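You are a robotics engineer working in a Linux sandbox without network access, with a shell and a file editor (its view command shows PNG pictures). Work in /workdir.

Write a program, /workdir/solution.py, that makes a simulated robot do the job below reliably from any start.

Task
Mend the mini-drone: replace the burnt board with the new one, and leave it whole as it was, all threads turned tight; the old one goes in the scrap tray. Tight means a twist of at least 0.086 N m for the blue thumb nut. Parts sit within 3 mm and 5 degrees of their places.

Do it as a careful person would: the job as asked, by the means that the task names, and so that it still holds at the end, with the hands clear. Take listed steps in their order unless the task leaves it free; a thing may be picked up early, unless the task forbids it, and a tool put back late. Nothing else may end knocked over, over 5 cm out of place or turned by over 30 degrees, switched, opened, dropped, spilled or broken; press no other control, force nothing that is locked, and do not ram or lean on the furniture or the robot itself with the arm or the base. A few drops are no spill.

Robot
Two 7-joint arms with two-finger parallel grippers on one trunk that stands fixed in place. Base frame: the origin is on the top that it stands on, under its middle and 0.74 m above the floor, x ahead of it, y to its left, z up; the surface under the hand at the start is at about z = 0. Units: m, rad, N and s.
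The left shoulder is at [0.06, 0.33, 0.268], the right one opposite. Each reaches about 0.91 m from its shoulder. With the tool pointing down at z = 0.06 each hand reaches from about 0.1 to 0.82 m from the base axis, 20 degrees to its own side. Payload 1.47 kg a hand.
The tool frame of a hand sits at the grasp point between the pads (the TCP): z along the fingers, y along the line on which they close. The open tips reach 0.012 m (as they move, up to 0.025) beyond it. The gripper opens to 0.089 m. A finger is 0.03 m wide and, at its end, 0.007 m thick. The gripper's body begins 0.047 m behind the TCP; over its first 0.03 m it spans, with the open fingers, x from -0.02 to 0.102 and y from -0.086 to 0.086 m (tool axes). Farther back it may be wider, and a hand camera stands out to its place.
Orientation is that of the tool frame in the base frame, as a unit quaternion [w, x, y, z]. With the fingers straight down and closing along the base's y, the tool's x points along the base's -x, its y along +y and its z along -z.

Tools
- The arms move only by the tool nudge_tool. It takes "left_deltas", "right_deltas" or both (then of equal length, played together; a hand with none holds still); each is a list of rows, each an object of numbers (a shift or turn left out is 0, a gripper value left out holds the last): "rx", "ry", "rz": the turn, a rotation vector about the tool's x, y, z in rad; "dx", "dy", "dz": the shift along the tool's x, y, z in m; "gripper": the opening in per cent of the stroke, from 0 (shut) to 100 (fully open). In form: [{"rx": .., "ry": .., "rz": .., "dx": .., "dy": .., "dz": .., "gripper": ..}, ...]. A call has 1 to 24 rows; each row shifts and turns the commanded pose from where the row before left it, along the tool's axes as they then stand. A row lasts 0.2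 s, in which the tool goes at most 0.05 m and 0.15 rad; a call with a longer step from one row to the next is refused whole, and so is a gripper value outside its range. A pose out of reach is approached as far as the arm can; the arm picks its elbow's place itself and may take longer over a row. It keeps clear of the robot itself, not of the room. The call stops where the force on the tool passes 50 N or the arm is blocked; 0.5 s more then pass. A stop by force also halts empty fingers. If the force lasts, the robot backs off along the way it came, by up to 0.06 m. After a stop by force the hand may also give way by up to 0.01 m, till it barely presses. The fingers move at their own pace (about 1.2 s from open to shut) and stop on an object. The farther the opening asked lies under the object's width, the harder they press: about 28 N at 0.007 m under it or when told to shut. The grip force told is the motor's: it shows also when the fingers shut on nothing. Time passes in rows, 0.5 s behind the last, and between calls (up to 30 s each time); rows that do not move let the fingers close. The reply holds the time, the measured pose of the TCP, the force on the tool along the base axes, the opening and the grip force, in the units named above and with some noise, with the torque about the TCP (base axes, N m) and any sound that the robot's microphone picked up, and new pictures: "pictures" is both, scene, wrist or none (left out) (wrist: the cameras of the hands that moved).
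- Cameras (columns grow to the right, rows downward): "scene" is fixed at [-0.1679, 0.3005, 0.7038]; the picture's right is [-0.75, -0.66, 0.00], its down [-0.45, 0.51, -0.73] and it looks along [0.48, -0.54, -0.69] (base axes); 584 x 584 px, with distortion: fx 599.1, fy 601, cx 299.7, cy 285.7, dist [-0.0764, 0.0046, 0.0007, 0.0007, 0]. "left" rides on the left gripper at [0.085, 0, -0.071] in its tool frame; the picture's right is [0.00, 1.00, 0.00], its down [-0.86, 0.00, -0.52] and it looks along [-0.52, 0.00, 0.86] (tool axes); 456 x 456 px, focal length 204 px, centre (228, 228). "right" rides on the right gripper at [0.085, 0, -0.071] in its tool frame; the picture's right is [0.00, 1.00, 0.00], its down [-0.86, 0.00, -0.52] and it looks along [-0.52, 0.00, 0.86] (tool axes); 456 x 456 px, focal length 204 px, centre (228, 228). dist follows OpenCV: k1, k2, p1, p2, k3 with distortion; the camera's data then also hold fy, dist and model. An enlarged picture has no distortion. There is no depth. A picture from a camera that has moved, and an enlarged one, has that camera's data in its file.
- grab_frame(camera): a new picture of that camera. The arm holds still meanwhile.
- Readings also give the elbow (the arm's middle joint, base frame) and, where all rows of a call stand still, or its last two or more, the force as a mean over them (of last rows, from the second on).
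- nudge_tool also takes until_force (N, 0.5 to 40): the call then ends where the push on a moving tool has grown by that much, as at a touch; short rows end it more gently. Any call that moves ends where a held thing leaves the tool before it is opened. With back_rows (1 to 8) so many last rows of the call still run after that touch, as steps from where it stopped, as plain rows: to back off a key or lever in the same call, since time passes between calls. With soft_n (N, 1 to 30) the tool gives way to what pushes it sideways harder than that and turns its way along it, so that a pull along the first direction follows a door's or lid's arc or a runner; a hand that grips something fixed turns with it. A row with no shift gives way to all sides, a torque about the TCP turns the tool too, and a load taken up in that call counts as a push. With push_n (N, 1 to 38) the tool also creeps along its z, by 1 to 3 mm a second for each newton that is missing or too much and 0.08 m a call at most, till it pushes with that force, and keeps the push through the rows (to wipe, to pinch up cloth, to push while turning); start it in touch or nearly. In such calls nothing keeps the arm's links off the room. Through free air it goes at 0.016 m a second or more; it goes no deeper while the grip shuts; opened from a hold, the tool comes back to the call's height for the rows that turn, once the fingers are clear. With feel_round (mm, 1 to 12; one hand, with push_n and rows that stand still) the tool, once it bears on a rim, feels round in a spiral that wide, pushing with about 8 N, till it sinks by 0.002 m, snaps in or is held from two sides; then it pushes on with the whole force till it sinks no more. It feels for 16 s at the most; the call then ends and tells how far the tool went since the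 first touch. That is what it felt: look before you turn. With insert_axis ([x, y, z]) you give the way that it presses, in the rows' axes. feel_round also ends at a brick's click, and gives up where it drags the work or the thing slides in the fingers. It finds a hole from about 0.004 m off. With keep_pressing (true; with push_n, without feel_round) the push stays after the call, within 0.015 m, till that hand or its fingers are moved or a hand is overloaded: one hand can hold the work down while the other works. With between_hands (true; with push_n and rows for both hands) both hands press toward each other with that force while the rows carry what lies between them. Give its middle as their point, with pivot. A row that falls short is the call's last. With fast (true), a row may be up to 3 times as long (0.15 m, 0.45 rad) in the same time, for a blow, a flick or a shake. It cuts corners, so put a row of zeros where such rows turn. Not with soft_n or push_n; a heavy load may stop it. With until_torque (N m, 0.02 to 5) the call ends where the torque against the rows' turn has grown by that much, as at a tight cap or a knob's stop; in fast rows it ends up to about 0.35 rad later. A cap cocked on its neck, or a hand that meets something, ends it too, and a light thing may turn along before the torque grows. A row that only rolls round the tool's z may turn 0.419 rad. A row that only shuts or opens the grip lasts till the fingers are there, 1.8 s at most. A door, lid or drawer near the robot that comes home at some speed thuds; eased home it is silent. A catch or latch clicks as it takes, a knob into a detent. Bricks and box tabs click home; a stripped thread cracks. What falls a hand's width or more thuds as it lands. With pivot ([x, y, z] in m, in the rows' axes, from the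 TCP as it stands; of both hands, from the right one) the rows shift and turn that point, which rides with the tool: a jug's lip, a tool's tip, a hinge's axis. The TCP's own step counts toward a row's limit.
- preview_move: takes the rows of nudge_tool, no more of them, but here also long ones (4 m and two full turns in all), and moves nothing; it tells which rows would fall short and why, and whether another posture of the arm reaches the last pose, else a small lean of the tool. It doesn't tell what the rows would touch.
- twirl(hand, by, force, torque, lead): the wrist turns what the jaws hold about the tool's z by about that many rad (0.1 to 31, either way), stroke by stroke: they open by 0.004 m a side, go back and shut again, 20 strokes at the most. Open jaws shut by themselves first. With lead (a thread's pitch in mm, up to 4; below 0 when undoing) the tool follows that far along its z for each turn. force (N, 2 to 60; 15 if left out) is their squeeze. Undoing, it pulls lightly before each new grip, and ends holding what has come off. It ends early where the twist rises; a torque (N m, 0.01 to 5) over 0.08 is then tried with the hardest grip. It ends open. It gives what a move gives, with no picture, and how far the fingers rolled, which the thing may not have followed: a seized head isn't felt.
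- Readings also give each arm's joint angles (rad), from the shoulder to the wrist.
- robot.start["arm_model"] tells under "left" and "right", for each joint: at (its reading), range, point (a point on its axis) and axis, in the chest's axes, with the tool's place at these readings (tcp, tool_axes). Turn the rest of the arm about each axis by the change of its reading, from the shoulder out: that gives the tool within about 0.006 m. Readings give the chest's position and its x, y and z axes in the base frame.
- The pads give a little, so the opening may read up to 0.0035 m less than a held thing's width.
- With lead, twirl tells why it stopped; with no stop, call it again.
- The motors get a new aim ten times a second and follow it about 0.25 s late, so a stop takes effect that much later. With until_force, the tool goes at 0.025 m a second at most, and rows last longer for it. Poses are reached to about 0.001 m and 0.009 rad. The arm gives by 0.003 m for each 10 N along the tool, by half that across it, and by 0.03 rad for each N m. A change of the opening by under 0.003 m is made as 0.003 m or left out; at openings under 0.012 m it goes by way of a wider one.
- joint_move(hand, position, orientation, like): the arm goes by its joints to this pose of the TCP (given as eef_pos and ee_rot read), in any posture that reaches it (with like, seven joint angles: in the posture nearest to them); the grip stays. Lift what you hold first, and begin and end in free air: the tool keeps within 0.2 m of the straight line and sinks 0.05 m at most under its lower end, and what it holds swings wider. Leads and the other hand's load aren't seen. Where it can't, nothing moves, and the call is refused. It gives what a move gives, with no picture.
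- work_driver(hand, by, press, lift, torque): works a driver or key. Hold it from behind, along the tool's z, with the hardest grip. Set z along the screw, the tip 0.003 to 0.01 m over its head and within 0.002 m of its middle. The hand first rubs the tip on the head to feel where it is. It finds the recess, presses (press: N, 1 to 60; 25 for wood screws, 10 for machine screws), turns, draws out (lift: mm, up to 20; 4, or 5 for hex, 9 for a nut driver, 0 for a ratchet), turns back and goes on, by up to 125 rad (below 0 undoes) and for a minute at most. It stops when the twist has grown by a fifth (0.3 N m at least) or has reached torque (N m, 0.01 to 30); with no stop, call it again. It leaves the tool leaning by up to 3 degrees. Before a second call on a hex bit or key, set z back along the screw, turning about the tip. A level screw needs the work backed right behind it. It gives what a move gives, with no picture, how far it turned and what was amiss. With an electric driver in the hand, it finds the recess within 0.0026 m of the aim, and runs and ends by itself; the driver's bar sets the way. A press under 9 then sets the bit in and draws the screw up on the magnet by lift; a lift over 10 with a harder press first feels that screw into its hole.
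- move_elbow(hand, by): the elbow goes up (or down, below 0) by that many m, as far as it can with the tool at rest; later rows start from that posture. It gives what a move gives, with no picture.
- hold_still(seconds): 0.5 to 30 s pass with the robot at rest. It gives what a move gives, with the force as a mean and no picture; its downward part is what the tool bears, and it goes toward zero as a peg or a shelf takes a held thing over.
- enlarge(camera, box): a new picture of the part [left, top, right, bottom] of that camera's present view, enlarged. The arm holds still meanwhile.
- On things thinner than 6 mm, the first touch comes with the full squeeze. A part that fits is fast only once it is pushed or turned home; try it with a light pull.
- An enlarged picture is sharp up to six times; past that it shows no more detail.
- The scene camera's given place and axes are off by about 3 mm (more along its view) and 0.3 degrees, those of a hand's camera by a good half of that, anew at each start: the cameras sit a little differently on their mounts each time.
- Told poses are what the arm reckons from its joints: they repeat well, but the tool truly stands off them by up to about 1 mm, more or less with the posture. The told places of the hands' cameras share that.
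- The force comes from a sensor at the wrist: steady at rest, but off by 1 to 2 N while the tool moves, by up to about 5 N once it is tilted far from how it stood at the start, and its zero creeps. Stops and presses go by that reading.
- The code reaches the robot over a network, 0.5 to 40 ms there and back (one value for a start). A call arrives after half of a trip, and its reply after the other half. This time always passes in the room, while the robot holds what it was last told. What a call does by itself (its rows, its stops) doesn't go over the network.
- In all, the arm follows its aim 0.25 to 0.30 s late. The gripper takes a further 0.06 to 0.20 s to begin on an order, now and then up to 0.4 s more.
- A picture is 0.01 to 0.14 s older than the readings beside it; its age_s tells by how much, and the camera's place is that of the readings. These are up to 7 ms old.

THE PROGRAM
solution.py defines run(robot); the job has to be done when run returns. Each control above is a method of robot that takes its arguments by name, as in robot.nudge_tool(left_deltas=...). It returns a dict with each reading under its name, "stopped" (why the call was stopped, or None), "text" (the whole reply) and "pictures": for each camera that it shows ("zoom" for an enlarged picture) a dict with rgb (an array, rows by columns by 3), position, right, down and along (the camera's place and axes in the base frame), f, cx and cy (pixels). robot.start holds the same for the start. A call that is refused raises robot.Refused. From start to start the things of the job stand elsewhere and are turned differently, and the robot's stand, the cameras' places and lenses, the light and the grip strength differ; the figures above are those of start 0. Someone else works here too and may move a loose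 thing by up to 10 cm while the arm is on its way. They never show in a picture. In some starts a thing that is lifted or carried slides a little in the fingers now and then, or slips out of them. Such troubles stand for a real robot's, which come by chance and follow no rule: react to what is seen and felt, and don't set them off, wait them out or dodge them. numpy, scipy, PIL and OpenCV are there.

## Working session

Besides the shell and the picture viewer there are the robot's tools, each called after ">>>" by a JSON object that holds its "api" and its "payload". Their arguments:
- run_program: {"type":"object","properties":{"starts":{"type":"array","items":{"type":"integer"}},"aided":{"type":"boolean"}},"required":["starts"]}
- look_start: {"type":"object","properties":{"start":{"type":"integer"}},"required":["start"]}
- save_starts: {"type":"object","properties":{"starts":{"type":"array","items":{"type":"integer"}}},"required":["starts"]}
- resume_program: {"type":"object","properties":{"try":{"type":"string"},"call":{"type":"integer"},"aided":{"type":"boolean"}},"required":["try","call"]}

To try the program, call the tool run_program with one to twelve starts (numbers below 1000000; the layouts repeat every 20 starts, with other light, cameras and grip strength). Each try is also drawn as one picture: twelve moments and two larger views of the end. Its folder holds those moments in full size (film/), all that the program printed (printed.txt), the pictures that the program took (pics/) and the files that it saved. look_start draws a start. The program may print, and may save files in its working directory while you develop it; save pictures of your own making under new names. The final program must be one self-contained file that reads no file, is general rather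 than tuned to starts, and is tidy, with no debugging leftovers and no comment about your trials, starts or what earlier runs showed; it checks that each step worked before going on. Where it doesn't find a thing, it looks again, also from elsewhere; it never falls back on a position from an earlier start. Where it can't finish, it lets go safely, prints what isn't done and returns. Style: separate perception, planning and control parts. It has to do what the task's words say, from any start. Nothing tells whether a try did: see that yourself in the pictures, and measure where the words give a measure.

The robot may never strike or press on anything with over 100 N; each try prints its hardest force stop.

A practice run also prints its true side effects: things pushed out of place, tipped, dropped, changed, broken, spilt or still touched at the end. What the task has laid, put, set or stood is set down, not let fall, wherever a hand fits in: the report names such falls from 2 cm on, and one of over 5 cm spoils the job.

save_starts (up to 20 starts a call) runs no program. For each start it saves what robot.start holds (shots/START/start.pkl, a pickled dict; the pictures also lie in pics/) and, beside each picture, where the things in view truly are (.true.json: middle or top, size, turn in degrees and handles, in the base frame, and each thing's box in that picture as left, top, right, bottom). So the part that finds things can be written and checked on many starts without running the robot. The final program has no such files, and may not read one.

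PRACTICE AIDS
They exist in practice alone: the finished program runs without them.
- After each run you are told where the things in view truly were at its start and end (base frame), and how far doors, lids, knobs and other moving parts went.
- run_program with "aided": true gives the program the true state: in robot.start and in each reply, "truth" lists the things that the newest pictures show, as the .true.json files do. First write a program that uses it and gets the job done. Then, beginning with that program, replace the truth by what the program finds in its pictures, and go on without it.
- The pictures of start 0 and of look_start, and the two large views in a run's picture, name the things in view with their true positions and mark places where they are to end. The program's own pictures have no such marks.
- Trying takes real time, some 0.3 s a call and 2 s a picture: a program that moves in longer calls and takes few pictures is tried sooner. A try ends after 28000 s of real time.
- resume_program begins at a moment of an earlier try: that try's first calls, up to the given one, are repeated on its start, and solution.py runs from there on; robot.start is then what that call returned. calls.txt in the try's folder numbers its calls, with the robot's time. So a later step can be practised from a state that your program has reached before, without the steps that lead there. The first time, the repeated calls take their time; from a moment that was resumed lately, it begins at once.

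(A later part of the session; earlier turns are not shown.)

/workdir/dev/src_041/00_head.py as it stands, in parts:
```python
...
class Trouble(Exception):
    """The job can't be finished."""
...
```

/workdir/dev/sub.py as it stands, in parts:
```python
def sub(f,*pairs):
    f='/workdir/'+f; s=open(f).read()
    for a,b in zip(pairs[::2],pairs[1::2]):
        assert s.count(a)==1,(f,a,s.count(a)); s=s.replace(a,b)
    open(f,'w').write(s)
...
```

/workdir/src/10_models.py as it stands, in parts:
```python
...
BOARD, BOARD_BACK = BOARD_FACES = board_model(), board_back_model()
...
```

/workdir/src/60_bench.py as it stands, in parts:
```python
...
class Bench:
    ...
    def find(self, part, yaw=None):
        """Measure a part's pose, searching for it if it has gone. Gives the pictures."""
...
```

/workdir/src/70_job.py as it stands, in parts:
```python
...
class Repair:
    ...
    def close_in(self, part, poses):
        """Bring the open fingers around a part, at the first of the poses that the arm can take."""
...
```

```bash
cd /workdir && cat dev/src_041/00_head.py dev/src_041/70_job.py
```

```text
"""Mend the mini-drone: swap its burnt board for the new one and close it up again.

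The left hand does the work; the right one holds the drone down while the nuts are screwed on.

Parts of this file:
  geometry    rigid poses as 4 x 4 matrices
  models      shapes and sizes of the parts
  perception  colour maps of the table, and edge fits of the models in close pictures
  planning    arm postures, free places on the table and grasps
  control     guarded moves, grips and screwing strokes
  tracking    looking for the parts, and noting where they are
  job         the steps of the repair, each one checked before the next
"""
import collections
import copy
import itertools
import re

import cv2
import numpy as np
from scipy.spatial.transform import Rotation

MM = 1e-3


class Trouble(Exception):
    """The job can't be finished."""


class Setback(Trouble):
    """A step went wrong, and may be tried again."""


# ======================================================================================
# Geometry
# ======================================================================================

def turn(vector):
    return Rotation.from_rotvec(vector).as_matrix()


def turn_vector(matrix):
    return Rotation.from_matrix(matrix[:3, :3]).as_rotvec()


def pose(place=(0, 0, 0), axes=np.eye(3)):
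    out = np.eye(4)
    out[:3, :3], out[:3, 3] = axes, place
    return out


def level(place, yaw):
    return pose(place, turn([0, 0, yaw]))


def inverse(frame):
    return np.linalg.inv(frame)


def carry(frame, points):
    return np.asarray(points, float) @ frame[:3, :3].T + frame[:3, 3]


def shifted(frame, by):
    return pose(frame[:3, 3] + by, frame[:3, :3])


def raised(frame, by):
    return shifted(frame, [0, 0, by])


def box(x_range, y_range, z_range):
    return np.array(list(itertools.product(x_range, y_range, z_range)))


def wrap(angle):
    return (angle + np.pi) % (2 * np.pi) - np.pi


def heading(angle):
    return np.array([np.cos(angle), np.sin(angle), 0.0])


def yaw_of(frame):
    return np.arctan2(frame[1, 0], frame[0, 0])


def tilt_of(frame):
    return np.arccos(np.clip(frame[2, 2], -1, 1))


def flat_gap(a, b):
    return float(np.hypot(a[0] - b[0], a[1] - b[1]))


HALF_TURN = level([0, 0, 0], np.pi)
FINGERS_DOWN = np.diag([-1.0, 1.0, -1.0])


def tool_pose(place, yaw):
    """Fingers straight down; the hand camera stands behind the TCP and looks toward yaw."""
    return pose(place, turn([0, 0, yaw]) @ FINGERS_DOWN)


def tool_yaw(frame):
    return np.arctan2(-frame[0, 1], frame[1, 1])



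# ======================================================================================
# The job
# ======================================================================================

TIGHT = 0.11              # N m; the twist that a nut has to bear, with a margin over what is asked
ATTEMPTS = 8              # at each step


class Repair:
    """The steps of the job."""

    def __init__(self, robot):
        self.helper = Helper(robot)
        self.hand = Hand(robot)
        self.bench = Bench(self.hand)
        self.inspected = False

    def steps_left(self):
        """The steps that are still to do, in their order, as (name, action, parts)."""
        bench, steps = self.bench, []
        if not self.hand.mount.any():
            steps.append(("look over the table", self.look_over, ()))
        if bench.old_board.state != SCRAPPED:
            steps += [(f"take off the {part.name}", self.take_off, (part,))
                      for part in (*bench.nuts, bench.canopy) if part.state != ASIDE]
            steps.append(("scrap the burnt board", self.scrap, (bench.old_board,)))
        steps += [(f"put on the {part.name}", self.put_on, (part,)) for part in (bench.new_board, bench.canopy, *bench.nuts)
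                  if not (part.mounted and bench.new_board.mounted)]
        steps += [(f"tighten the {nut.name}", self.tighten, (nut,)) for nut in bench.nuts if not nut.tight]
        return steps + [("inspect the drone", self.inspect, ())] * (not self.inspected)

    def look_over(self):
        self.helper.stow()
        self.bench.survey()
        self.bench.calibrate()

    # ---- taking and laying down

    def first_in_reach(self, poses):
        return next((tool for tool in poses[:80] if self.hand.can_reach(tool @ pose([0, 0, -0.055]), tool)), None)

    def close_in(self, part, poses):
        """Bring the open fingers around a part, at the first of the poses that the arm can take."""
        hand = self.hand
        tool = self.first_in_reach(poses)
        if tool is None:
            raise Setback(f"the {part.name} is out of reach")
        hand.open(part.opening)
        hand.go(tool @ pose([0, 0, -0.055]))
        hand.tare()
        tool = self.bench.confirm(part) @ tool
        hand.go(tool @ pose([0, 0, -0.004 - part.model.size[2] + part.tip_height]))
        if hand.feel(tool[:3, 3] - hand.aim[:3, 3]):
            if hand.pose[2, 3] - tool[2, 3] > 0.003:
                raise Setback(f"the fingers met something by the {part.name}")
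            hand.shift([0, 0, 0.001])

    def pick(self, part):
        hand, bench = self.hand, self.bench
        if part.mounted:
            bench.find_drone()
            self.close_in(part, mounted_grasps(part, bench.around(part)))
        else:
            bench.find(part)
            self.close_in(part, (righting_grasps if part.toppled else grasps)(part, bench.around(part)))
        if part.model is NUT and part.mounted:
            self.unscrew(part)
        grip, mounted = held_as(part, hand.pose), part.mounted
        if not hand.shut_on(part):
            raise Setback(f"the fingers missed the {part.name}")
        hand.take(part, grip)
        bench.check_grip()
        lift = np.array([0, 0, part.entry + 0.005]) if mounted else -0.04 * hand.pose[:3, 2]
        hand.shift(lift, stride=0.008)
        if mounted and hand.weight() > DRONE_WEIGHT / 2:
            hand.shift(-lift, stride=0.004)
            self.let_go(MOUNTED)
            raise Setback(f"the {part.name} is stuck, and lifts the drone with it")

    def lower(self, tool, above, force=3.0):
        """Lower the load onto its place from that height; gives how far above the place it stopped."""
        hand = self.hand
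        hand.go(raised(tool, above))
        hand.feel([0, 0, -above - 0.005], force)
        return hand.pose[2, 3] - tool[2, 3]

    def let_go(self, state):
        hand, part = self.hand, self.hand.load
        part.pose, part.state = hand.pose @ hand.grip, state
        hand.open(part.opening)
        hand.shift(-0.04 * hand.pose[:3, 2])

    def lay_aside(self, part):
        """Stand the load on a bare place near the drone. The nuts leave the best place to the canopy."""
        hand, bench = self.hand, self.bench
        layout, near, yaw, shunned = bench.around(part), bench.drone[:2, 3], tool_yaw(hand.pose), []
        if bench.canopy.mounted and bench.old_board.mounted:
            foot = inverse(plain_grasp(bench.canopy, np.eye(4)))
            shunned = [(tool[:2, 3], 0.065) for tool in parking_poses(bench.canopy, foot, yaw, layout, near, [])[:1]]
        for _ in range(8):
            foot = footing(part, hand.grip)
            poses = parking_poses(part, foot, yaw, layout, near, shunned)[:12]
            if not poses:
                break
            tool = self.first_in_reach(poses)
            spot = (poses[0] if tool is None else tool) @ foot
            shunned.append((spot[:2, 3], 0.02))
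            if tool is None:
                continue
            hand.go(raised(tool, 0.045))
            doubt = 0.005 if bench.check_grip() < np.inf else 0.011      # of the height at which it touches down
            tool = spot @ inverse(footing(part, hand.grip))
            if not hand.feel([0, 0, -0.03], force=6, stride=0.005) and self.lower(tool, 0.012) < doubt:
                self.let_go(ASIDE)
                part.pose = level([*part.middle[:2], 0], yaw_of(spot))
                return
            hand.shift([0, 0, 0.04])
        raise Setback(f"there is no room for the {part.name}")

    def take_off(self, part):
        if not self.hand.load:
            self.pick(part)
        self.lay_aside(part)

    def lay_in_tray(self, part):
        hand, bench = self.hand, self.bench
        if not hand.load:
            self.pick(part)
        tray = bench.find_tray()
        bench.check_grip()
        tool = self.first_in_reach(tray_poses(tray, hand.grip, bench.around(part)))
        if tool is None:
            raise Setback("the scrap tray is out of reach")
        if self.lower(tool, 0.025) > 0.008:
            raise Setback(f"the {part.name} met the tray's rim")
        self.let_go(ASTRAY)

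    def scrap(self, part):
        if part.state != ASTRAY or not self.bench.in_tray(part):
            self.lay_in_tray(part)
            if not self.bench.in_tray(part):
                raise Setback(f"the {part.name} isn't seen in the tray")
        part.state = SCRAPPED

    # ---- putting together

    def take_square(self, part):
        """Get a part into a hold that fits between the studs; from any other it is laid down and taken again."""
        hand = self.hand
        for _ in range(4):
            if not hand.load:
                self.pick(part)
            seen = self.bench.check_grip() < np.inf
            if seen and hand.grip[2, 2] < -0.94 and abs(hand.grip[1, 1]) > 0.99 and abs(hand.grip[0, 3]) < 0.018:
                return
            self.lay_aside(part)
            hand.raise_elbow()
        raise Setback(f"the {part.name} can't be taken square")

    def put_on(self, part):
        hand, bench = self.hand, self.bench
        self.take_square(part)

        def seat():
            frame = bench.drone @ part.seat
            if part.model is NUT:
                frame = level(frame[:3, 3], easy_yaw(frame[:3, 3]) - tool_yaw(inverse(hand.grip)))
            return frame @ inverse(hand.grip)

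        bench.find_drone(tool_yaw(seat()))
        part.rise = THREAD_LENGTH * (part.model is NUT)
        for across in np.array([[0, 0, 0], [1, 0, 0], [-1, 0, 0], [0, 1, 0], [0, -1, 0]]) * 0.9 * MM:
            hand.go(raised(seat(), part.entry + 0.008))
            if bench.check_grip() == np.inf:
                raise Setback(f"the {part.name} has shifted in the fingers")
            tool = raised(seat() @ pose(across), part.rise)
            height = self.lower(tool, part.entry - part.rise + 0.003)
            if height > part.leeway:
                hand.feel([0, 0, -height - 0.004], force=6)
                height = hand.pose[2, 3] - tool[2, 3]
            if -0.003 < height < part.leeway:
                self.let_go(MOUNTED)
                return self.check_seat(part)
            if height < 0:
                break
        hand.shift([0, 0, part.entry + 0.012], stride=0.008)
        raise Setback(f"the {part.name} doesn't go onto its seat")

    def check_seat(self, part):
        aside, above, askew = self.bench.seat_error(part)
        play = 1 if part.model is NUT else 2.5          # the others hide the plate, which may have moved under them
        if aside > 0.002 * play or above > part.rise + 0.0025 or askew > np.radians(4) * play:
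            part.state = ASTRAY
            raise Setback(f"the {part.name} doesn't sit in its place")

    # ---- threads

    def stroke(self, nut, angle, bearing, pace=ROLL_ROW, **options):
        """Grip the nut, bear on it and turn it, following its thread; tells whether the turn was stopped."""
        hand = self.hand
        if not hand.shut_on(nut):
            raise Setback(f"the fingers missed the {nut.name}")
        wrist = wrist_angle(hand.aim)
        stopped = hand.play([{"dz": bearing * GIVE}] + rolls(angle, pace), **options)
        nut.rise = float(np.clip(nut.rise + (wrist_angle(hand.aim) - wrist) * THREAD_LEAD, 0, THREAD_LENGTH))
        nut.pose = level([*hand.pose[:2, 3], (self.bench.drone @ nut.seat)[2, 3] + nut.rise], 0)
        hand.play([{"dz": float(hand.aim[2, 3] - plain_grasp(nut, nut.pose)[2, 3])}])
        return stopped is not None

    def unscrew(self, nut):
        """Turn the nut off its thread, till it can be lifted without the drone. Bearing on it keeps the drone still."""
        hand = self.hand
        low, high = hand.roll_room(-WRIST_SWEEP, WRIST_SWEEP)
        for _ in range(int(80 / max(high - low, 1.0))):
            hand.roll_to(low, nut.opening)
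            may_be_off = nut.rise == THREAD_LENGTH
            if may_be_off:
                hand.tare()
            self.stroke(nut, low - high, bearing=10)
            if may_be_off and hand.pull() < 1.0:
                return
        raise Setback(f"the {nut.name} doesn't come off")

    def screw_down(self, nut, low, high):
        """Run the nut down its thread till it meets the canopy, and turn it tight there."""
        hand, stops = self.hand, 0
        low, high = hand.roll_room(low, high)
        for _ in range(int(70 / max(high - low, 1.0))):
            hand.roll_to(high, nut.opening)
            near = nut.rise < 0.0012
            stopped = self.stroke(nut, high - low, bearing=5, pace=0.22 if near else ROLL_ROW, until_torque=0.09)
            stops = (stops + 1) * stopped
            if stops > (0 if near else 1):
                hand.roll_to(high - 0.2, nut.opening)
                if hand.twirl(TIGHT + 0.04):
                    hand.roll_to(high - 0.2, nut.opening)
                    nut.tight = hand.shut_on(nut) and hand.meets(TIGHT)
            if nut.tight:
                nut.rise = 0.0
                return hand.open(nut.opening)
        raise Setback(f"the {nut.name} doesn't get tight")

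    def tighten(self, nut):
        bench = self.bench
        if self.helper.tool is None:
            views = bench.find_drone()
            if nut.rise == THREAD_LENGTH and recognise(views, nut, nut.pose, LYING) is None:
                nut.state = ASTRAY
                raise Setback(f"the {nut.name} isn't on its stud")
            self.stand_aside()
            self.helper.hold_down(steadying_poses(bench.drone, bench.around(), self.helper.used)[:12])
        low, high = free_sweep(nut, self.helper.tool)
        self.close_in(nut, [screwing_grasp(nut, wrist) for wrist in np.linspace(high, low, 6)])
        self.screw_down(nut, low, high)
        self.hand.shift([0, 0, 0.055])

    def stand_aside(self):
        """Make room for the right hand."""
        place = self.bench.drone[:3, 3] + [0, 0.17, 0.15]
        self.hand.go(tool_pose(place, easy_yaw(place) + wrist_angle(self.hand.pose)))

    def release_drone(self):
        if self.helper.tool is not None:
            self.stand_aside()
            self.helper.stow()

    def inspect(self):
        """See that canopy and nuts sit in their places."""
        self.release_drone()
        self.bench.find_drone()
        for nut in self.bench.nuts:
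            aside, above, _ = self.bench.seat_error(nut)
            if aside > 0.002 or above > 0.0025:
                nut.tight = False
                raise Setback(f"the {nut.name} doesn't sit on the canopy")
        self.inspected = True

    # ---- after a setback, and at the end

    def back_off(self):
        hand = self.hand
        if not hand.load:
            hand.open(hand.width + 0.008)
        hand.rise(CRUISE)
        self.release_drone()
        if not hand.load:
            hand.open(STROKE)

    def start_afresh(self):
        """Free the hand and look over the table again."""
        self.hand.unwind()
        if self.hand.load:
            self.lay_aside(self.hand.load)
        self.bench.survey()

    def finish(self):
        """Set down what is still held, and leave the work."""
        hand = self.hand
        try:
            self.back_off()
            if hand.load:
                self.lay_aside(hand.load)
        except (Trouble, hand.robot.Refused):
            if hand.load:
                hand.feel([0, 0, -hand.pose[2, 3]], stride=0.004)
                self.let_go(ASTRAY)
        hand.rise(0.2)


def run(robot):
    repair = Repair(robot)
    setbacks = collections.Counter()
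    while repair.steps_left():
        name, action, parts = repair.steps_left()[0]
        try:
            if setbacks[name]:
                repair.back_off()
            repair.hand.raise_elbow()
            if setbacks[name] and setbacks[name] % 2 == 0:
                repair.start_afresh()
            action(*parts)
            print("done:", name)
        except (Trouble, robot.Refused) as trouble:
            print(f"{name}: {trouble}")
            setbacks[name] += 1
            if setbacks[name] >= ATTEMPTS:
                print("not done:", ", ".join(step[0] for step in repair.steps_left()))
                break
    repair.finish()
```

```bash
cd /workdir && cat dev/src_041/60_bench.py dev/src_041/50_control.py
```

```text
# ======================================================================================
# Tracking
# ======================================================================================

SURVEYS = ((([0.30, -0.05, 0.33], 0.5 * np.pi), ([0.33, -0.08, 0.33], np.pi)),
           (([0.20, 0.05, 0.24], 0.75 * np.pi), ([0.40, 0.05, 0.30], 0.5 * np.pi), ([0.34, -0.25, 0.28], 1.25 * np.pi)))


class Bench:
    """Keeps track of the things on the table, by looking at them with the hand camera."""

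    def __init__(self, hand):
        self.hand = hand
        self.drone, self.layout = None, None
        self.nuts = [Part(f"{name} nut", NUT, 0.0024, 0.010, 0.008, seat=stud + [0, 0, CANOPY.size[2]])
                     for name, stud in zip(("first", "second"), STUDS)]
        self.canopy = Part("canopy", CANOPY, 0.006, 0.013, STUD_HEIGHT)
        self.old_board = Part("burnt board", BOARD, 0.0018, 0.012, PIN_HEIGHT, burnt=True)
        self.new_board = Part("new board", BOARD, 0.0018, 0.012, PIN_HEIGHT, burnt=False, state=ASIDE)
        self.plate = Part("drone", PLATE)
        self.parts = [self.canopy, self.old_board, self.new_board, self.plate, *self.nuts]

    def others(self, part=None):
        """The parts whose places are known, but for that one."""
        return [other for other in self.parts if other not in (part, self.plate)
                and other.state not in (HELD, ASTRAY) and other.pose is not None]

    def around(self, part=None):
        """The layout as it is now, without that part."""
        return self.layout.furnish(self.drone, self.others(part))

    def survey(self, stations=SURVEYS[0]):
        """Wide pictures from above: they give the layout and the drone's rough place."""
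        views = []
        self.hand.open(STROKE)
        for place, yaw in stations:
            self.hand.go(tool_pose(place, yaw))
            views.append(self.hand.look_around())
        where = ~TABLE.near(MAST, 0.12) & ~TABLE.near(RIGHT_SHOULDER, 0.13)
        if self.drone is not None:
            where &= TABLE.near(self.drone[:2, 3], 0.15)
        found = agreed([sightings(TABLE, view, DRONE, 0.0, where) for view in views])
        if not found:
            raise Setback("the drone isn't in view")
        place, yaw = found[0][1][:3, 3], yaw_of(found[0][1])
        before = np.pi if self.drone is None else yaw_of(self.drone)
        self.put_drone(level(place, before + wrap(4 * (yaw - before)) / 4))      # the ducts look alike each quarter turn
        if self.layout is None:
            self.layout = Layout(views, self.drone)
            self.hand.obstacles = self.layout.leaflet
        elif stations is SURVEYS[0] or self.layout.tray is None:
            self.layout.renew(views)
        return views

    def put_drone(self, frame):
        """Note the drone's place. Its frame keeps pointing the way it did."""
        yaw = yaw_of(frame)
        if np.cos(yaw - (np.pi if self.drone is None else yaw_of(self.drone))) < 0:
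            yaw += np.pi
        self.drone = level([*frame[:2, 3], PLATE_Z], yaw)
        for part in self.parts:
            if part.mounted:
                part.pose = raised(self.drone @ part.seat, part.rise)

    def guesses(self, part):
        """Places to look for a part: where it was last seen, then, with the hand free, what surveys show."""
        yaw = 0.0 if part.pose is None else yaw_of(part.pose)
        if part.pose is not None:
            yield level(part.middle - part.model.size * [0, 0, 0.5], yaw)
        for stations in () if self.hand.load else SURVEYS:
            views = self.survey(stations)
            if part.mounted:
                yield part.pose
            else:
                yield from (level(place, yaw) for place in self.candidates(views, part))

    def candidates(self, views, part):
        """The likeliest places of a loose part in wide pictures: on the table or, if it has fallen, on the drone."""
        middle = self.drone[:2, 3]
        found = agreed([sightings(TABLE, view, part.model, 0.002, self.layout.depth < 0.02) for view in views])
        found = [(score * (0.4 if flat_gap(frame[:2, 3], middle) < 0.1 else 1), frame) for score, frame in found
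                 if part.state == ASTRAY or not TABLE.read(TABLE.under(self.drone, 0.085, 0.085), frame[:2, 3])]
        if part.state == ASTRAY:
            grid = patch(middle, 0.16, TABLE.grain)
            found += agreed([sightings(grid, view, part.model, PLATE_Z, grid.near(middle, 0.12)) for view in views])
        known = [other.pose[:2, 3] for other in self.others(part) if other.model in (part.model, NUT)]
        return by_cost([(-score, frame[:3, 3]) for score, frame in found if flat_gap(frame[:2, 3], MAST) > 0.05
                        and all(flat_gap(frame[:2, 3], place) > 0.015 for place in known)])[:4]

    def look_down(self, point, field, yaw=None):
        """Close pictures from above: from two places, or with a load in the hand from one."""
        pairs = lookouts(point, tool_yaw(self.hand.pose) if yaw is None else yaw, self.layout)
        for pair in pairs[:12]:
            stops = pair[:1] if self.hand.load else pair
            if self.hand.can_reach(*stops):
                views = []
                for stop in stops:
                    self.hand.go(stop, within=0.03)
                    views.append(self.hand.look_at(point, field))
                return views
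        return []

    def find(self, part, yaw=None):
        """Measure a part's pose, searching for it if it has gone. Gives the pictures."""
        for guess in self.guesses(part):
            field = 0.13 if part.mounted else part.model.size[0] + (0.07 if part.state == ASTRAY else 0.05)
            views = self.look_down(guess[:3, 3] + part.model.size * [0, 0, 0.5], field, yaw)
            if part.mounted:
                frame = recognise(views, part, guess, LYING)
            else:
                frame = recognise(views, part, guess, FREE, self.around(part).grounds_near(guess[:2, 3], 0.03))
            if frame is not None and not any(other.model is part.model and flat_gap(frame[:2, 3], other.pose[:2, 3]) < 0.008
                                             and not part.mounted for other in self.others(part)):
                part.pose = frame if part.mounted else self.layout.settled(frame)
                return views
        raise Setback(f"the {part.name} isn't in view")

    def find_drone(self, yaw=None):
        """Measure the drone's pose by the uppermost part on its plate. Gives the pictures."""
        top = next(part for part in self.parts if part.mounted)
        views = self.find(top, yaw)
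        frame = top.pose
        if self.hand.mount.any():
            frame = fit(views, top.model, level([*frame[:2, 3], PLATE_Z], yaw_of(frame)), AT_HEIGHT)[0]
        if top is not self.canopy and top is not self.new_board:
            top.seat = self.new_board.seat = np.eye(4) if np.cos(yaw_of(frame) - yaw_of(self.drone)) > 0 else HALF_TURN
        self.put_drone(frame)
        return views

    def find_tray(self):
        """Measure the tray's pose."""
        rough = self.layout.tray
        views = self.look_down(rough[:3, 3] + [0, 0, 0.02], 0.16) if rough is not None else []
        if views:
            tray, share = fit(views, TRAY, level([*rough[:2, 3], 0], yaw_of(rough)), AT_HEIGHT, reach=8 * MM)
            if share > 0.35:
                return tray
        raise Setback("the scrap tray isn't in view")

    def in_tray(self, part):
        """Whether the part is seen to lie inside the tray."""
        self.find(part)
        return np.all(np.abs(inverse(self.find_tray()) @ part.pose)[:3, 3] < [0.04, 0.04, 0.014])

    def calibrate(self):
        """Correct the hand camera's mount from pictures of the canopy all round."""
        hand, canopy = self.hand, self.canopy
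        views = self.find_drone()
        middle = carry(canopy.pose, [0, 0, 0.02])
        for swing in (0.5, 0, -0.5):
            stop = tool_pose(middle + [0, 0, 0.075], easy_yaw(middle) + swing * np.pi)
            hand.go(stop)
            views.append(hand.look_at(middle, 0.11))
        frames = [recognise([view], canopy, canopy.pose, LYING) for view in views]
        if any(frame is None for frame in frames):
            raise Setback("the canopy isn't in every picture")
        place, mount = mount_from(views, frames, PLATE_Z)
        views[0].correct(mount)
        frame, _ = fit(views, CANOPY, level(place, yaw_of(frames[0])), AT_HEIGHT, with_mount=True)
        if np.mean([support([view], CANOPY, frame) for view in views]) < 0.7:
            raise Setback("the pictures of the canopy don't agree")
        hand.mount = views[0].mount
        self.put_drone(frame)

    def confirm(self, part):
        """One more picture of a part, from just above it; gives how it has to be moved to fit that picture."""
        view = self.hand.look_at(carry(part.pose, [0, 0, 0.006]), part.model.size[0] + 0.03)
        frame, share = fit([view], part.model, part.pose, AT_HEIGHT * [1, 1, 1, 1, 1, 1e-3 if part.model is NUT else 1])
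        if share < 0.5:
            raise Setback(f"the {part.name} isn't where it was")
        change, part.pose = frame @ inverse(part.pose), frame
        return change

    def check_grip(self):
        """See whether the load has slid in the fingers since the last look; gives by how much."""
        hand, model = self.hand, self.hand.load.model
        grip = hand.grip if hand.grip_seen is None else hand.grip_seen
        view = hand.look_at(carry(hand.pose @ grip, [0, 0, 0.006]), model.size[0] + 0.03, past_load=False)
        guess = hand.pose @ grip
        fits = [fit([view], model, hand.pose @ shifted(grip, [0, 0, sunk]), IN_JAWS, 4 * MM, hand.pose[:3, :3])
                for sunk in (0, 0.004, 0.008)]
        frame, share = max(fits, key=lambda found: found[1] + 0.05 * (found is fits[0]))
        if share < (0.35 if model is NUT else 0.45):
            return np.inf
        corners = box(*[(-0.5, 0.5)] * 2, [0.5]) * model.size * (0.1 if model is NUT else 1)
        slid = np.abs(view.project(carry(frame, corners)) - view.project(carry(guess, corners))).mean(0).max()
        slid *= view.grain_at(frame[:3, 3]) * (hand.grip_seen is not None)
        if slid > 0.4 * MM:
            hand.grip = inverse(hand.pose) @ frame @ inverse(hand.grip_seen) @ hand.grip
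        if slid > 0.4 * MM or hand.grip_seen is None:
            hand.grip_seen = inverse(hand.pose) @ frame
        return slid

    def seat_error(self, part):
        """How a part that was put on stands against its place: sideways, in height and in angle."""
        seat = self.drone @ part.seat
        views = self.look_down(carry(seat, [0, 0, part.model.size[2] / 2]), 0.11 if part is self.canopy else 0.09)
        frame = recognise(views, part, part.pose, LYING if part.model is NUT else FREE)
        if frame is None:
            return np.inf, np.inf, np.inf
        part.pose = frame
        if part.model is NUT:
            base, share = fit(views, CANOPY, self.drone, LYING)
            seat = base @ part.seat if share > 0.4 else seat
        error = inverse(seat) @ frame
        return np.hypot(*error[:2, 3]), error[2, 3], 0.0 if part.model is NUT else np.linalg.norm(turn_vector(error))

# ======================================================================================
# Control
# ======================================================================================

GIVE = 0.0003             # metres that the arm yields along the tool for each newton
ROLL_ROW = 0.41           # the longest row that only rolls
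SETTLE = [{}] * 4         # rows in which the arm comes to rest


def quaternion(frame):
    x, y, z, w = map(float, Rotation.from_matrix(frame[:3, :3]).as_quat())
    return [w, x, y, z]


def jaws(opening):
    return {"gripper": float(np.clip(100 * opening / STROKE, 0, 100))}


def rolls(angle, most=ROLL_ROW):
    count = int(abs(angle) / most) + 1
    return [{"rz": float(angle / count)}] * count


def after(frame, rows):
    """The pose that the rows lead to."""
    for row in rows:
        frame = frame @ pose([row.get(key, 0) for key in ("dx", "dy", "dz")], turn([row.get(key, 0) for key in ("rx", "ry", "rz")]))
    return frame


class Helper:
    """The right arm. It keeps out of the way, except while it holds the drone down."""

    RESTS = ((pose([0.298, -0.33, 0.87], turn([0, 1.8, 0]) @ turn([0, 0, np.pi])), [0, -0.7, 0, 1.3, 0, 1.2, 0]),
             (tool_pose([0.36, -0.36, 0.58], -0.5), [0, -0.2, 0, 1.2, 0, 2.2, -2.7]))
    AT_WORK = [0.1, -0.3, 0, 2.5, 0.5, 1.3, 0.7]
    HOVER = 0.12

    def __init__(self, robot):
        self.robot = robot
        self.tool = None                    # its pose on the drone, while it is at work there
        self.height = 0.0                   # over that pose
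        self.used = []                      # the poses in which it has held the drone so far
        self.stowed = False

    def swing(self, frame, joints):
        """Move by the joints; tells whether the arm could."""
        try:
            self.robot.joint_move(hand="right", position=frame[:3, 3].tolist(), orientation=quaternion(frame), like=joints)
        except self.robot.Refused:
            return False
        return True

    def sink(self, by, stride, first=(), **options):
        """Go straight down, or up; gives why the move was stopped, if it was."""
        count = int(abs(by) / stride) + 1
        row = dict(zip(("dx", "dy", "dz"), (-self.tool[2, :3] * by / count).tolist()))
        reply = self.robot.nudge_tool(right_deltas=[*first, *[row] * count], **options)
        self.height = reply["right_eef_pos"][2] - self.tool[2, 3]
        return reply["stopped"]

    def hold_down(self, poses):
        """Press on the drone, at the first of the poses that the arm can take."""
        self.stowed = False
        self.tool = next((tool for tool in poses if self.swing(raised(tool, self.HOVER), self.AT_WORK)), None)
        if self.tool is None:
            raise Setback("the right hand can't reach the drone")
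        self.used.append(self.tool)
        self.sink(self.HOVER - 0.025, 0.02, first=[jaws(STEADYING_GAP)], until_force=8)
        if not self.sink(self.height + 0.006, 0.0015, until_force=3) or abs(self.height) > 0.005:
            raise Setback("the right hand didn't meet the drone's rim")
        reply = self.robot.nudge_tool(right_deltas=[{}] * 6, push_n=10, keep_pressing=True,
                                      insert_axis=(-self.tool[2, :3]).tolist())
        if reply["right_eef_pos"][2] < self.tool[2, 3] - 0.006:
            raise Setback("the right hand slid off the drone's rim")

    def stow(self):
        """Lift the hand off, and point the arm upward, clear of the left arm's ways."""
        if self.tool is not None:
            self.sink(self.height - self.HOVER, 0.02)
            self.tool = None
        self.stowed = self.stowed or any(self.swing(frame, joints) for frame, joints in self.RESTS)
        if not self.stowed:
            raise Trouble("the right arm can't be moved out of the way")


class Hand:
    """The left arm, its gripper and its camera.

    The joints move in coarse steps, so the measured pose scatters round the commanded one,
    from which all rows start. Both are kept: pose and aim.
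    """

    JOINT_END = 2.85                        # of the wrist's last joint
    USUAL = [0.9, 0.1, 0, 1.8, 0, 1.3, 0]   # the joints with the fingers pointing down in the open air

    def __init__(self, robot):
        self.robot = robot
        self.mount = np.zeros(6)
        self.load = None                    # the part that it holds,
        self.grip = None                    # that part's pose in the tool frame,
        self.grip_seen = None               # and that pose as the camera last saw it
        self.obstacles = np.zeros(TABLE.x.shape)        # heights of what stands taller than the work
        self.zero = 0.0                     # the upward force that the sensor tells with nothing in the hand
        self.tare()
        self.aim = self.pose
        self.lens = View(robot.grab_frame(camera="left")["pictures"]["left"])
        self.lens_place = inverse(self.pose) @ self.lens.told

    def note(self, reply):
        w, x, y, z = reply["left_ee_rot"]
        self.pose = pose(reply["left_eef_pos"], Rotation.from_quat([x, y, z, w]).as_matrix())
        self.width = reply["left_grip_width"]
        self.joint = reply["left_joint angles"][6]
        return reply

    def play(self, rows, **options):
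        """Run the rows; gives why they were stopped, if they were."""
        for first in range(0, len(rows), 24):
            reply = self.note(self.robot.nudge_tool(left_deltas=rows[first:first + 24], **options))
            stopped = reply["stopped"]
            self.aim = self.pose if stopped or "out of reach" in reply["text"] else after(self.aim, rows[first:first + 24])
            if self.load and (self.width < self.load.width - 0.005 or "left the tool" in (stopped or "")):
                part, self.load = self.load, None
                part.state, part.pose = ASTRAY, level([*self.pose[:2, 3], 0], yaw_of(self.pose @ self.grip))
                raise Setback(f"the {part.name} slipped out of the fingers")
            if stopped:
                return stopped
        return None

    def weight(self):
        """Come to rest; gives how much more the tool bears than at the last tare."""
        reply = self.note(self.robot.hold_still(seconds=0.5))
        return self.zero - reply.get("left_mean force", reply["left_ft_force"])[2]

    def tare(self):
        self.zero -= self.weight()

    def rows_in_reach(self, rows):
        """How many of the rows the arm can follow."""
        short = re.search(r"fall short: rows? (\d+)", self.robot.preview_move(left_deltas=rows)["text"])
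        return int(short.group(1)) - 1 if short else len(rows)

    def can_reach(self, *poses):
        rows = rows_along(route(self.aim, poses[0], self.obstacles) + list(poses[1:]), stride=0.2, swing=0.7)
        return len(rows) <= 24 and self.rows_in_reach(rows) == len(rows)

    def go(self, goal, within=0.004):
        """Move through free air."""
        poses = route(self.aim, goal, self.obstacles)
        for _ in range(2):
            stopped = self.play(rows_along(poses, stride=0.025 if self.load else 0.035) + SETTLE)
            miss = inverse(self.aim) @ self.pose
            gap = np.linalg.norm(miss[:3, 3]) + 0.05 * np.linalg.norm(turn_vector(miss))
            trust = 0.25 if gap < 0.002 else 1.0
            self.aim = self.aim @ pose(trust * miss[:3, 3], turn(trust * turn_vector(miss)))
            short = np.linalg.norm(self.aim[:3, 3] - goal[:3, 3])
            if stopped or short > 0.04:
                break
            if short < (0.001 if within < 0.01 else within):
                return
            poses = [self.aim, goal]
        if stopped or short > within:
            raise Setback(f"the arm didn't get through: {stopped or 'out of reach'}")

    def shift(self, by, stride=0.02):
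        self.play(rows_along([self.aim, shifted(self.aim, by)], stride) + [{}])

    def rise(self, height):
        """Go up to that height; from under the other arm's shoulder, out first."""
        for _ in range(3):
            self.shift([0, 0, max(0.0, height - self.pose[2, 3])], stride=0.012)
            if self.pose[2, 3] > height - 0.005:
                return
            outward = OPEN_AIR - self.pose[:2, 3]
            self.feel(0.04 * heading(np.arctan2(outward[1], outward[0])), force=6, stride=0.005)

    def feel(self, by, force=3.0, stride=0.0015):
        """Move slowly by that much, or till something is touched; tells which."""
        start, along = self.aim, np.divide(by, np.linalg.norm(by))
        if not self.play(rows_along([start, shifted(start, by)], stride), until_force=force):
            return False
        self.aim = shifted(start, along * ((self.pose - start)[:3, 3] @ along))
        return True

    def open(self, opening):
        self.load = None
        if abs(self.width - opening) > 0.002:
            self.play([jaws(opening)])

    def shut_on(self, part):
        """Close the fingers; tells whether they hold something of the part's width."""
        self.play([jaws(0)])
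        return -0.004 < self.width - part.width < 0.0025

    def take(self, part, grip):
        part.state, self.load, self.grip, self.grip_seen = HELD, part, grip, None

    def pull(self):
        """Lift what is gripped a little and set it back; gives the weight on the tool while it was up."""
        self.play([{"dz": -0.002}] * 2 + SETTLE)
        weight = self.weight()
        self.play([{"dz": 0.002}] * 2)
        return weight

    def twirl(self, torque):
        """Turn forward with the hardest grip; tells whether the twist rose to that torque."""
        reply = self.note(self.robot.twirl(hand="left", by=1.0, force=60, torque=torque, lead=PITCH / MM))
        self.aim = self.pose
        return "rose" in reply["text"]

    def meets(self, torque):
        """Roll forward slowly; tells whether what is gripped resists with that twist."""
        return "torque" in (self.play(rolls(0.6, 0.03), until_torque=torque) or "")

    def roll_room(self, low, high):
        """The part of that range of wrist angles through which the tool can roll from here."""
        back, forth = (min(0.24 * max(0, self.rows_in_reach([{"rz": sign * 0.24}] * 24) - 1), self.JOINT_END + sign * self.joint)
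                       for sign in (-1, 1))
        return max(low, wrist_angle(self.aim) - forth), min(high, wrist_angle(self.aim) + back)

    def roll_to(self, wrist, opening):
        """Open the fingers and roll the tool to that wrist angle, which falls as the tool rolls forward."""
        self.play([jaws(opening)] + rolls(wrist_angle(self.aim) - wrist))

    def raise_elbow(self):
        """Undo the sinking of the elbow that long rolls bring about."""
        self.note(self.robot.move_elbow(hand="left", by=0.2))

    def unwind(self):
        """Go back to the usual posture, in the open air above all that stands on the table."""
        place = [*OPEN_AIR, 0.33]
        self.play(rows_along([self.aim, raised(self.aim, max(0.0, 0.2 - self.aim[2, 3])), pose(place, self.aim[:3, :3])]))
        if self.pose[2, 3] > 0.3:
            self.note(self.robot.joint_move(hand="left", position=place, like=self.USUAL,
                                            orientation=quaternion(tool_pose(place, easy_yaw(place)))))
            self.aim = self.pose

    def hidden(self, with_load):
        """Boxes around the fingers and the load, which the camera can't see through."""
        inner, tip = self.width / 2 - 0.0007, tip_reach(self.width)
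        boxes = [box((-0.016, 0.016), (side * inner, side * (inner + spread)), heights)
                 for side in (1, -1) for spread, heights in ((0.012, (-0.02, tip)), (0.045, (-0.05, -0.01)))]
        boxes.append(box((-0.02, 0.035), (-0.09, 0.09), (-0.07, -0.045)))
        if self.load and with_load:
            x, y, z = self.load.model.size + 0.002
            boxes.append(carry(self.grip, box((-x / 2, x / 2), (-y / 2, y / 2), (0, z))))
        return [carry(self.pose, corners) for corners in boxes]

    def view_of(self, picture, past_load=True):
        view = View(picture, self.mount)
        self.pose = view.told @ inverse(self.lens_place)
        view.hide(self.hidden(past_load))
        return view

    def look_around(self):
        return self.view_of(self.robot.grab_frame(camera="left")["pictures"]["left"])

    def look_at(self, point, field, past_load=True):
        """An enlarged picture that shows about field metres around the point."""
        local = carry(inverse(self.pose @ self.lens_place), point)
        side = self.lens.rgb.shape[0]
        size = int(np.clip(self.lens.focal[0] * field / local[2], side / 6, side))
        left, top = np.clip(self.lens.centre + self.lens.focal * local[:2] / local[2] - size / 2, 0, side - size).astype(int).tolist()
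        picture = self.robot.enlarge(camera="left", box=[left, top, left + size, top + size])["pictures"]["zoom"]
        return self.view_of(picture, past_load)
```

```bash
cd /workdir && cp dev/src_041/40_plan.py src/40_plan.py && cp dev/src_041/70_job.py src/70_job.py && cat > dev/ed.py <<'EOF'
from sub import *
sub('src/70_job.py', '''            bench.find(part)
            self.close_in(part, (righting''', '''            bench.find(part)
            if part is bench.new_board and part.face is BOARD_BACK:
                raise Trouble(f"the {part.name} lies on its face")
            self.close_in(part, (righting''')
EOF
cd dev && python ed.py && cd .. && cat dev/sub.py && diff -r dev/src_041 src | grep -c '^[<>]' && cat src/30_table.py
```

```text
def sub(f,*pairs):
    f='/workdir/'+f; s=open(f).read()
    for a,b in zip(pairs[::2],pairs[1::2]):
        assert s.count(a)==1,(f,a,s.count(a)); s=s.replace(a,b)
    open(f,'w').write(s)
def between(f,a,b,new):
    f='/workdir/'+f; s=open(f).read(); i=s.index(a); j=s.index(b,i) if b else len(s)
    open(f,'w').write(s[:i]+new+s[j:])
79

# ======================================================================================
# Perception: the table from above
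# ======================================================================================

class Grid:
    """Square cells on a level plane; columns run along the base's x and rows along its y."""

    def __init__(self, x0, x1, y0, y1, grain):
        self.corner, self.grain = np.array([x0, y0]), grain
        self.x, self.y = np.meshgrid(np.arange(x0, x1, grain), np.arange(y0, y1, grain))

    def place(self, cell):
        return self.corner + np.asarray(cell) * self.grain

    def read(self, layer, points):
        cells = np.round((np.asarray(points)[..., :2] - self.corner) / self.grain).astype(int)
        return layer[cells[..., 1].clip(0, layer.shape[0] - 1), cells[..., 0].clip(0, layer.shape[1] - 1)]

    def near(self, point, radius):
        return np.hypot(self.x - point[0], self.y - point[1]) < radius

    def under(self, frame, half_x, half_y):
        along, dx, dy = heading(yaw_of(frame)), self.x - frame[0, 3], self.y - frame[1, 3]
        return (np.abs(dx * along[0] + dy * along[1]) < half_x) & (np.abs(dy * along[0] - dx * along[1]) < half_y)

    def brush(self, width):
        return cv2.getStructuringElement(cv2.MORPH_ELLIPSE, (2 * round(width / self.grain / 2) + 1,) * 2)

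    def depth_in(self, mask):
        return cv2.distanceTransform(mask.astype(np.uint8), cv2.DIST_L2, 5) * self.grain

    def flatten(self, view, z):
        """The picture laid onto the plane at height z, and the cells that it shows."""
        pixels = view.project(np.stack([self.x, self.y, np.full_like(self.x, z)], -1)).astype(np.float32)
        shrink = self.grain / view.grain_at(np.array([self.x.mean(), self.y.mean(), z]))
        rgb = cv2.GaussianBlur(view.rgb, (0, 0), 0.4 * shrink) if shrink > 1.5 else view.rgb
        rgb = cv2.remap(rgb, pixels[..., 0], pixels[..., 1], cv2.INTER_LINEAR, borderMode=cv2.BORDER_REPLICATE)
        return rgb, view.shows(pixels)


TABLE = Grid(0.0, 0.58, -0.50, 0.28, 1.5 * MM)


def patch(point, half, grain=0.6 * MM):
    return Grid(point[0] - half, point[0] + half, point[1] - half, point[1] + half, grain)


def coloured(rgb, name):
    red, green, blue = np.moveaxis(rgb + 3, -1, 0)
    if name == "teal":
        return (green > 1.7 * red) & (blue > 0.75 * green) & (blue < 1.3 * green) & (green > 30)
    if name == "blue":
        glaring = (blue > 235) & (blue > 1.3 * red) & (blue > 1.05 * green)
        return (blue > 1.45 * green) & (blue > 2 * red) & (blue > 45) | glaring
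    if name == "red":
        return (red > 1.9 * green) & (blue < 1.25 * green) & (red > 40)
    if name == "pink":
        return (red > 1.25 * green) & (red < 2.1 * green) & (blue > 1.03 * green) & (green > 45)
    return (red > 1.5 * green) & (green > 1.25 * blue) & (red > 28)         # scorched brown


def blobs(grid, view, z, colour, least, most, gaps=0.005):
    """Patches of that colour and area on the plane z, as level poses with x along their length."""
    rgb, shown = grid.flatten(view, z)
    mask = (coloured(cv2.GaussianBlur(rgb, (0, 0), 0.7), colour) & shown).astype(np.uint8)
    mask = cv2.morphologyEx(mask, cv2.MORPH_CLOSE, grid.brush(gaps))
    found = []
    for outline in cv2.findContours(mask, cv2.RETR_EXTERNAL, cv2.CHAIN_APPROX_NONE)[0]:
        area = (cv2.contourArea(cv2.convexHull(outline)) + len(outline) / 2) * grid.grain ** 2
        if least < area < most:
            middle, (wide, high), angle = cv2.minAreaRect(outline)
            score = 1 - abs(np.log(area / np.sqrt(least * most))) / np.log(most / least)
            found.append((score, level([*grid.place(middle), z], np.radians(angle + 90 * (high > wide)))))
    return sorted(found, key=lambda item: -item[0])


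def peaks(grid, z, scores, yaws, count, apart):
    """The best of the scores, no nearer to each other than apart, as (score, level pose)."""
    found = []
    for _ in range(count):
        row, column = np.unravel_index(np.argmax(scores), scores.shape)
        place = grid.place((column, row))
        found.append((scores[row, column], level([*place, z], yaws[row, column])))
        scores = np.where(grid.near(place, apart), -1, scores)
    return found


def busy_spots(grid, view, z, size, where, count):
    """Places of that size on the plane z that are full of detail amid plain surroundings, whatever their colour."""
    rgb, shown = grid.flatten(view, z)
    light = np.log(rgb.mean(-1) + 15)
    detail = np.abs(cv2.GaussianBlur(light, (0, 0), 0.7) - cv2.GaussianBlur(light, (0, 0), 2.5))
    spot, whole = (grid.brush(times * size).astype(np.float32) for times in (1.1, 2.2))
    ring = whole - np.pad(spot, (len(whole) - len(spot)) // 2)
    inside, around = (cv2.filter2D(detail, -1, mask / mask.sum()) for mask in (spot, ring))
    scores = np.where(shown & where, (inside - around) / (inside + around + 0.05), -1)
    return peaks(grid, z, scores, np.zeros(scores.shape), count, 0.7 * size)


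def likenesses(grid, view, z, model, where, step, count, full_turn=2 * np.pi):
    """The places on the plane z that look most like the model's painting, with their scores."""
    rgb, shown = grid.flatten(view, z)
    best, best_yaw = np.full(shown.shape, -1.0), np.zeros(shown.shape)
    for yaw in np.arange(0, full_turn - 1e-6, step):
        painting, mask = model.picture(yaw, grid.grain)
        mean = (painting * mask[..., None]).sum((0, 1)) / mask.sum()
        pattern = (painting - mean) * mask[..., None]
        agree = sum(cv2.filter2D(rgb[..., c], -1, pattern[..., c]) for c in range(3))
        spread = cv2.filter2D((rgb ** 2).sum(-1), -1, mask) - (cv2.filter2D(rgb, -1, mask) ** 2).sum(-1) / mask.sum()
        score = agree / np.sqrt((pattern ** 2).sum() * (np.maximum(spread, 0) + 150 * mask.sum()))
        best_yaw[score > best] = yaw
        best = np.maximum(best, score)
    return peaks(grid, z, np.where(shown & where, best, -1), best_yaw, count, 0.6 * model.size[0])


def sightings(grid, view, model, z, where=True):
    """Where a part that stands at height z may be, best first, as (score, pose)."""
    coarse = grid.grain > 1 * MM
    if model is CANOPY:
        found = blobs(grid, view, z + 0.01, "teal", 0.0022, 0.0075)
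    elif model is NUT:
        found = blobs(grid, view, z + 0.007, "blue", 0.00009, 0.0006, gaps=0.003)
    elif model is DRONE:
        found = likenesses(grid, view, z + 0.028, model, where, np.radians(7.5), 2, np.pi)
    elif model in BOARD_FACES:
        found = likenesses(grid, view, z + 0.007, model, where, np.radians(15 if coarse else 10), 4 if coarse else 2)
        if coarse:
            found += busy_spots(grid, view, z + 0.005, model.size[0], where, 6)
    else:
        found = likenesses(grid, view, z, model, where, np.radians(6), 1)
    where = np.broadcast_to(where, grid.x.shape)
    return [(score, level([*frame[:2, 3], z], yaw_of(frame))) for score, frame in found
            if score > 0.3 and grid.read(where, frame[:2, 3])]


def leaning_boards(view, face, centre):
    """The likeliest poses of a board that leans on something near that place."""
    found = []
    for lean, toward in itertools.product((0.35, 0.7), np.arange(8) * np.pi / 4):
        slope = pose(centre, turn(lean * heading(toward)))
        found += [(score, slope @ frame) for score, frame in sightings(patch((0, 0), 0.05), view.seen_from(slope), face, 0.0)]
    yield from (frame for _, frame in sorted(found, key=lambda item: -item[0])[:4])


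def agreed(per_view, gap=0.02):
    """Sightings of several views merged; those that several views share come first."""
    merged = []
    for score, frame in sorted(sum(per_view, []), key=lambda item: -item[0]):
        same = [item for item in merged if flat_gap(item[1][:2, 3], frame[:2, 3]) < gap]
        if same:
            same[0][0] += score
        else:
            merged.append([score, frame])
    return sorted(merged, key=lambda item: -item[0])


def regions_with(mask, seeds):
    """The connected regions of the mask that hold any of the seed cells."""
    labels = cv2.connectedComponents(mask.astype(np.uint8))[1]
    return mask & np.isin(labels, labels[seeds & mask])


def bare_table(views, drone):
    """The cells that show plain table in every view that has them; blank paper farther off is left out."""
    seen, taken = np.zeros((2,) + TABLE.x.shape, bool)
    for view in views:
        rgb, shown = TABLE.flatten(view, 0.0)
        rgb = cv2.GaussianBlur(rgb, (0, 0), 0.8) + 5
        light = rgb.mean(-1)
        tint = rgb / light[..., None]
        middle = shown & (TABLE.x < 0.4)
        if middle.sum() < 1000:
            continue
        stained = np.abs(tint - np.median(tint[middle], axis=0)).max(-1) > 0.11
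        dark = light < 0.45 * np.median(light[middle])
        marked = np.abs(light / cv2.GaussianBlur(light, (0, 0), 2.5) - 1) > 0.055
        seen |= shown
        taken |= shown & (stained | dark | marked)
    taken = cv2.morphologyEx(taken.astype(np.uint8), cv2.MORPH_CLOSE, TABLE.brush(0.02))
    count, labels, stats, _ = cv2.connectedComponentsWithStats(taken)
    specks = stats[:, cv2.CC_STAT_AREA] * TABLE.grain ** 2 < 3e-5
    plain = (seen & ((taken == 0) | specks[labels])).astype(np.uint8)
    plain[[0, -1]] = plain[:, [0, -1]] = 0
    return regions_with(cv2.morphologyEx(plain, cv2.MORPH_OPEN, TABLE.brush(0.02)) > 0, TABLE.x < drone[0, 3] + 0.1)


def scorched(view, board):
    """Whether a board has brown burn marks."""
    grid = patch(board[:2, 3], 0.02, 0.3 * MM)
    rgb, shown = grid.flatten(view, board[2, 3] + 0.007)
    brown = coloured(cv2.GaussianBlur(rgb, (0, 0), 1.0), "brown") & shown & grid.under(board, 0.013, 0.015)
    return cv2.morphologyEx(brown.astype(np.uint8), cv2.MORPH_OPEN, grid.brush(1.2 * MM)).sum() * grid.grain ** 2 > 2e-5


def on_plane(view, frame, z):
    """The pose moved along the line of sight to the height z."""
    sight = view.eye - frame[:3, 3]
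    return shifted(frame, sight * (z - frame[2, 3]) / sight[2])


def fit_in_depth(views, model, start, slack):
    """Fit a part whose height and tilt are open, from starts along the first camera's line of sight."""
    tilts = [(0, 0)] + [(0.2 * x, 0.2 * y) for x, y in rectangle(-1, 1, -1, 1) if slack is FREE]
    best = start, 0.0
    for (about_x, about_y), rise in itertools.product(tilts, (0, 0.006, -0.006)):
        guess = on_plane(views[0], start, start[2, 3] + rise) @ pose(axes=turn([about_x, about_y, 0]))
        best = max(best, fit(views, model, guess, slack), key=lambda item: item[1])
        if not 0.12 < best[1] < 0.72:
            break
    frame, share = best
    return (frame, share) if tilt_of(frame) > 0.05 else (level(frame[:3, 3], yaw_of(frame)), share)


def fit_loose_nut(views, start, grounds):
    """Fit a nut that may stand, be upside down, lean or lie on its side, at one of the heights in grounds."""
    def worth(found):
        frame, share = found
        underside = carry(frame, half)[2] - (NUT.size[2] if abs(frame[2, 2]) > 0.9 else NUT.size[0]) / 2
        return share + 0.015 * frame[2, 2] - 25 * min(np.abs(grounds - underside).min(), 0.004)

    half = NUT.size * [0, 0, 0.5]
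    stances = [([0, 0, 0], LYING), ([np.pi, 0, 0], LYING)]
    stances += [(lean * heading(k * np.pi / 4), FREE) for lean in (np.pi / 4, np.pi / 2) for k in range(8)]
    return max((fit(views, NUT, start @ pose(half, turn(lean)) @ pose(-half), slack) for lean, slack in stances), key=worth)


def face_seen(views, part, frame):
    return max(part.faces, key=lambda face: support(views, face, frame))


def recognise(views, part, guess, slack, grounds=None):
    """The part's pose in close pictures of the place where it was guessed to be, or None.

    A part that lies loose may be at any of the heights in grounds.
    """
    planes = [guess[2, 3]]
    for z in () if grounds is None else grounds:
        planes += [z] * int(np.abs(np.subtract(planes, z)).min() > 0.006)
    best = None, 0.55
    for model, z in itertools.product(part.faces, planes if views else ()):
        centre = on_plane(views[0], guess, z)[:3, 3]
        reach = 0.02 if model is NUT and grounds is None else 0.035 + 0.6 * model.size[0]
        seen = agreed([sightings(patch(centre, reach), view, model, z) for view in views[:2]], gap=0.003)
        starts = [start for _, start in sorted(seen, key=lambda item: flat_gap(item[1][:2, 3], centre) - 0.1 * item[0])]
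        leaning = leaning_boards(views[0], model, centre) if model in BOARD_FACES and grounds is not None else ()
        for start in itertools.chain(starts, [level(centre, yaw_of(guess))], leaning):
            if model is CANOPY:
                start = start if np.cos(yaw_of(start) - yaw_of(guess)) > 0 else start @ HALF_TURN
                start = fit(views[:1], CANOPY_SHELL, start, AT_HEIGHT, reach=6 * MM)[0]
            if model is NUT and grounds is not None:
                frame, share = fit_loose_nut(views, start, grounds)
            else:
                frame, share = fit_in_depth(views, model, fit(views[:1], model, start, AT_HEIGHT)[0], slack)
            if share > best[1] and face_seen(views, part, frame) is model and (model is not BOARD or part.burnt == scorched(views[0], frame)):
                best = frame, share
                break
        if best[1] > 0.7:
            break
    return best[0]


def mount_from(views, frames, z):
    """The true place of a part at height z, and the shift of the camera, from where views at several yaws saw it."""
    yaws = [turn([0, 0, yaw_of(view.told)]) for view in views]
    terms = np.vstack([np.c_[np.eye(2), -yaw[:2, :2]] for yaw in yaws])
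    x, y, across, along = np.linalg.lstsq(terms, np.ravel([frame[:2, 3] for frame in frames]), rcond=None)[0]
    up = z - np.mean([frame[2, 3] for frame in frames])
    return np.array([x, y, z]), np.r_[views[0].told[:3, :3].T @ yaws[0] @ [across, along, up], 0, 0, 0]
```

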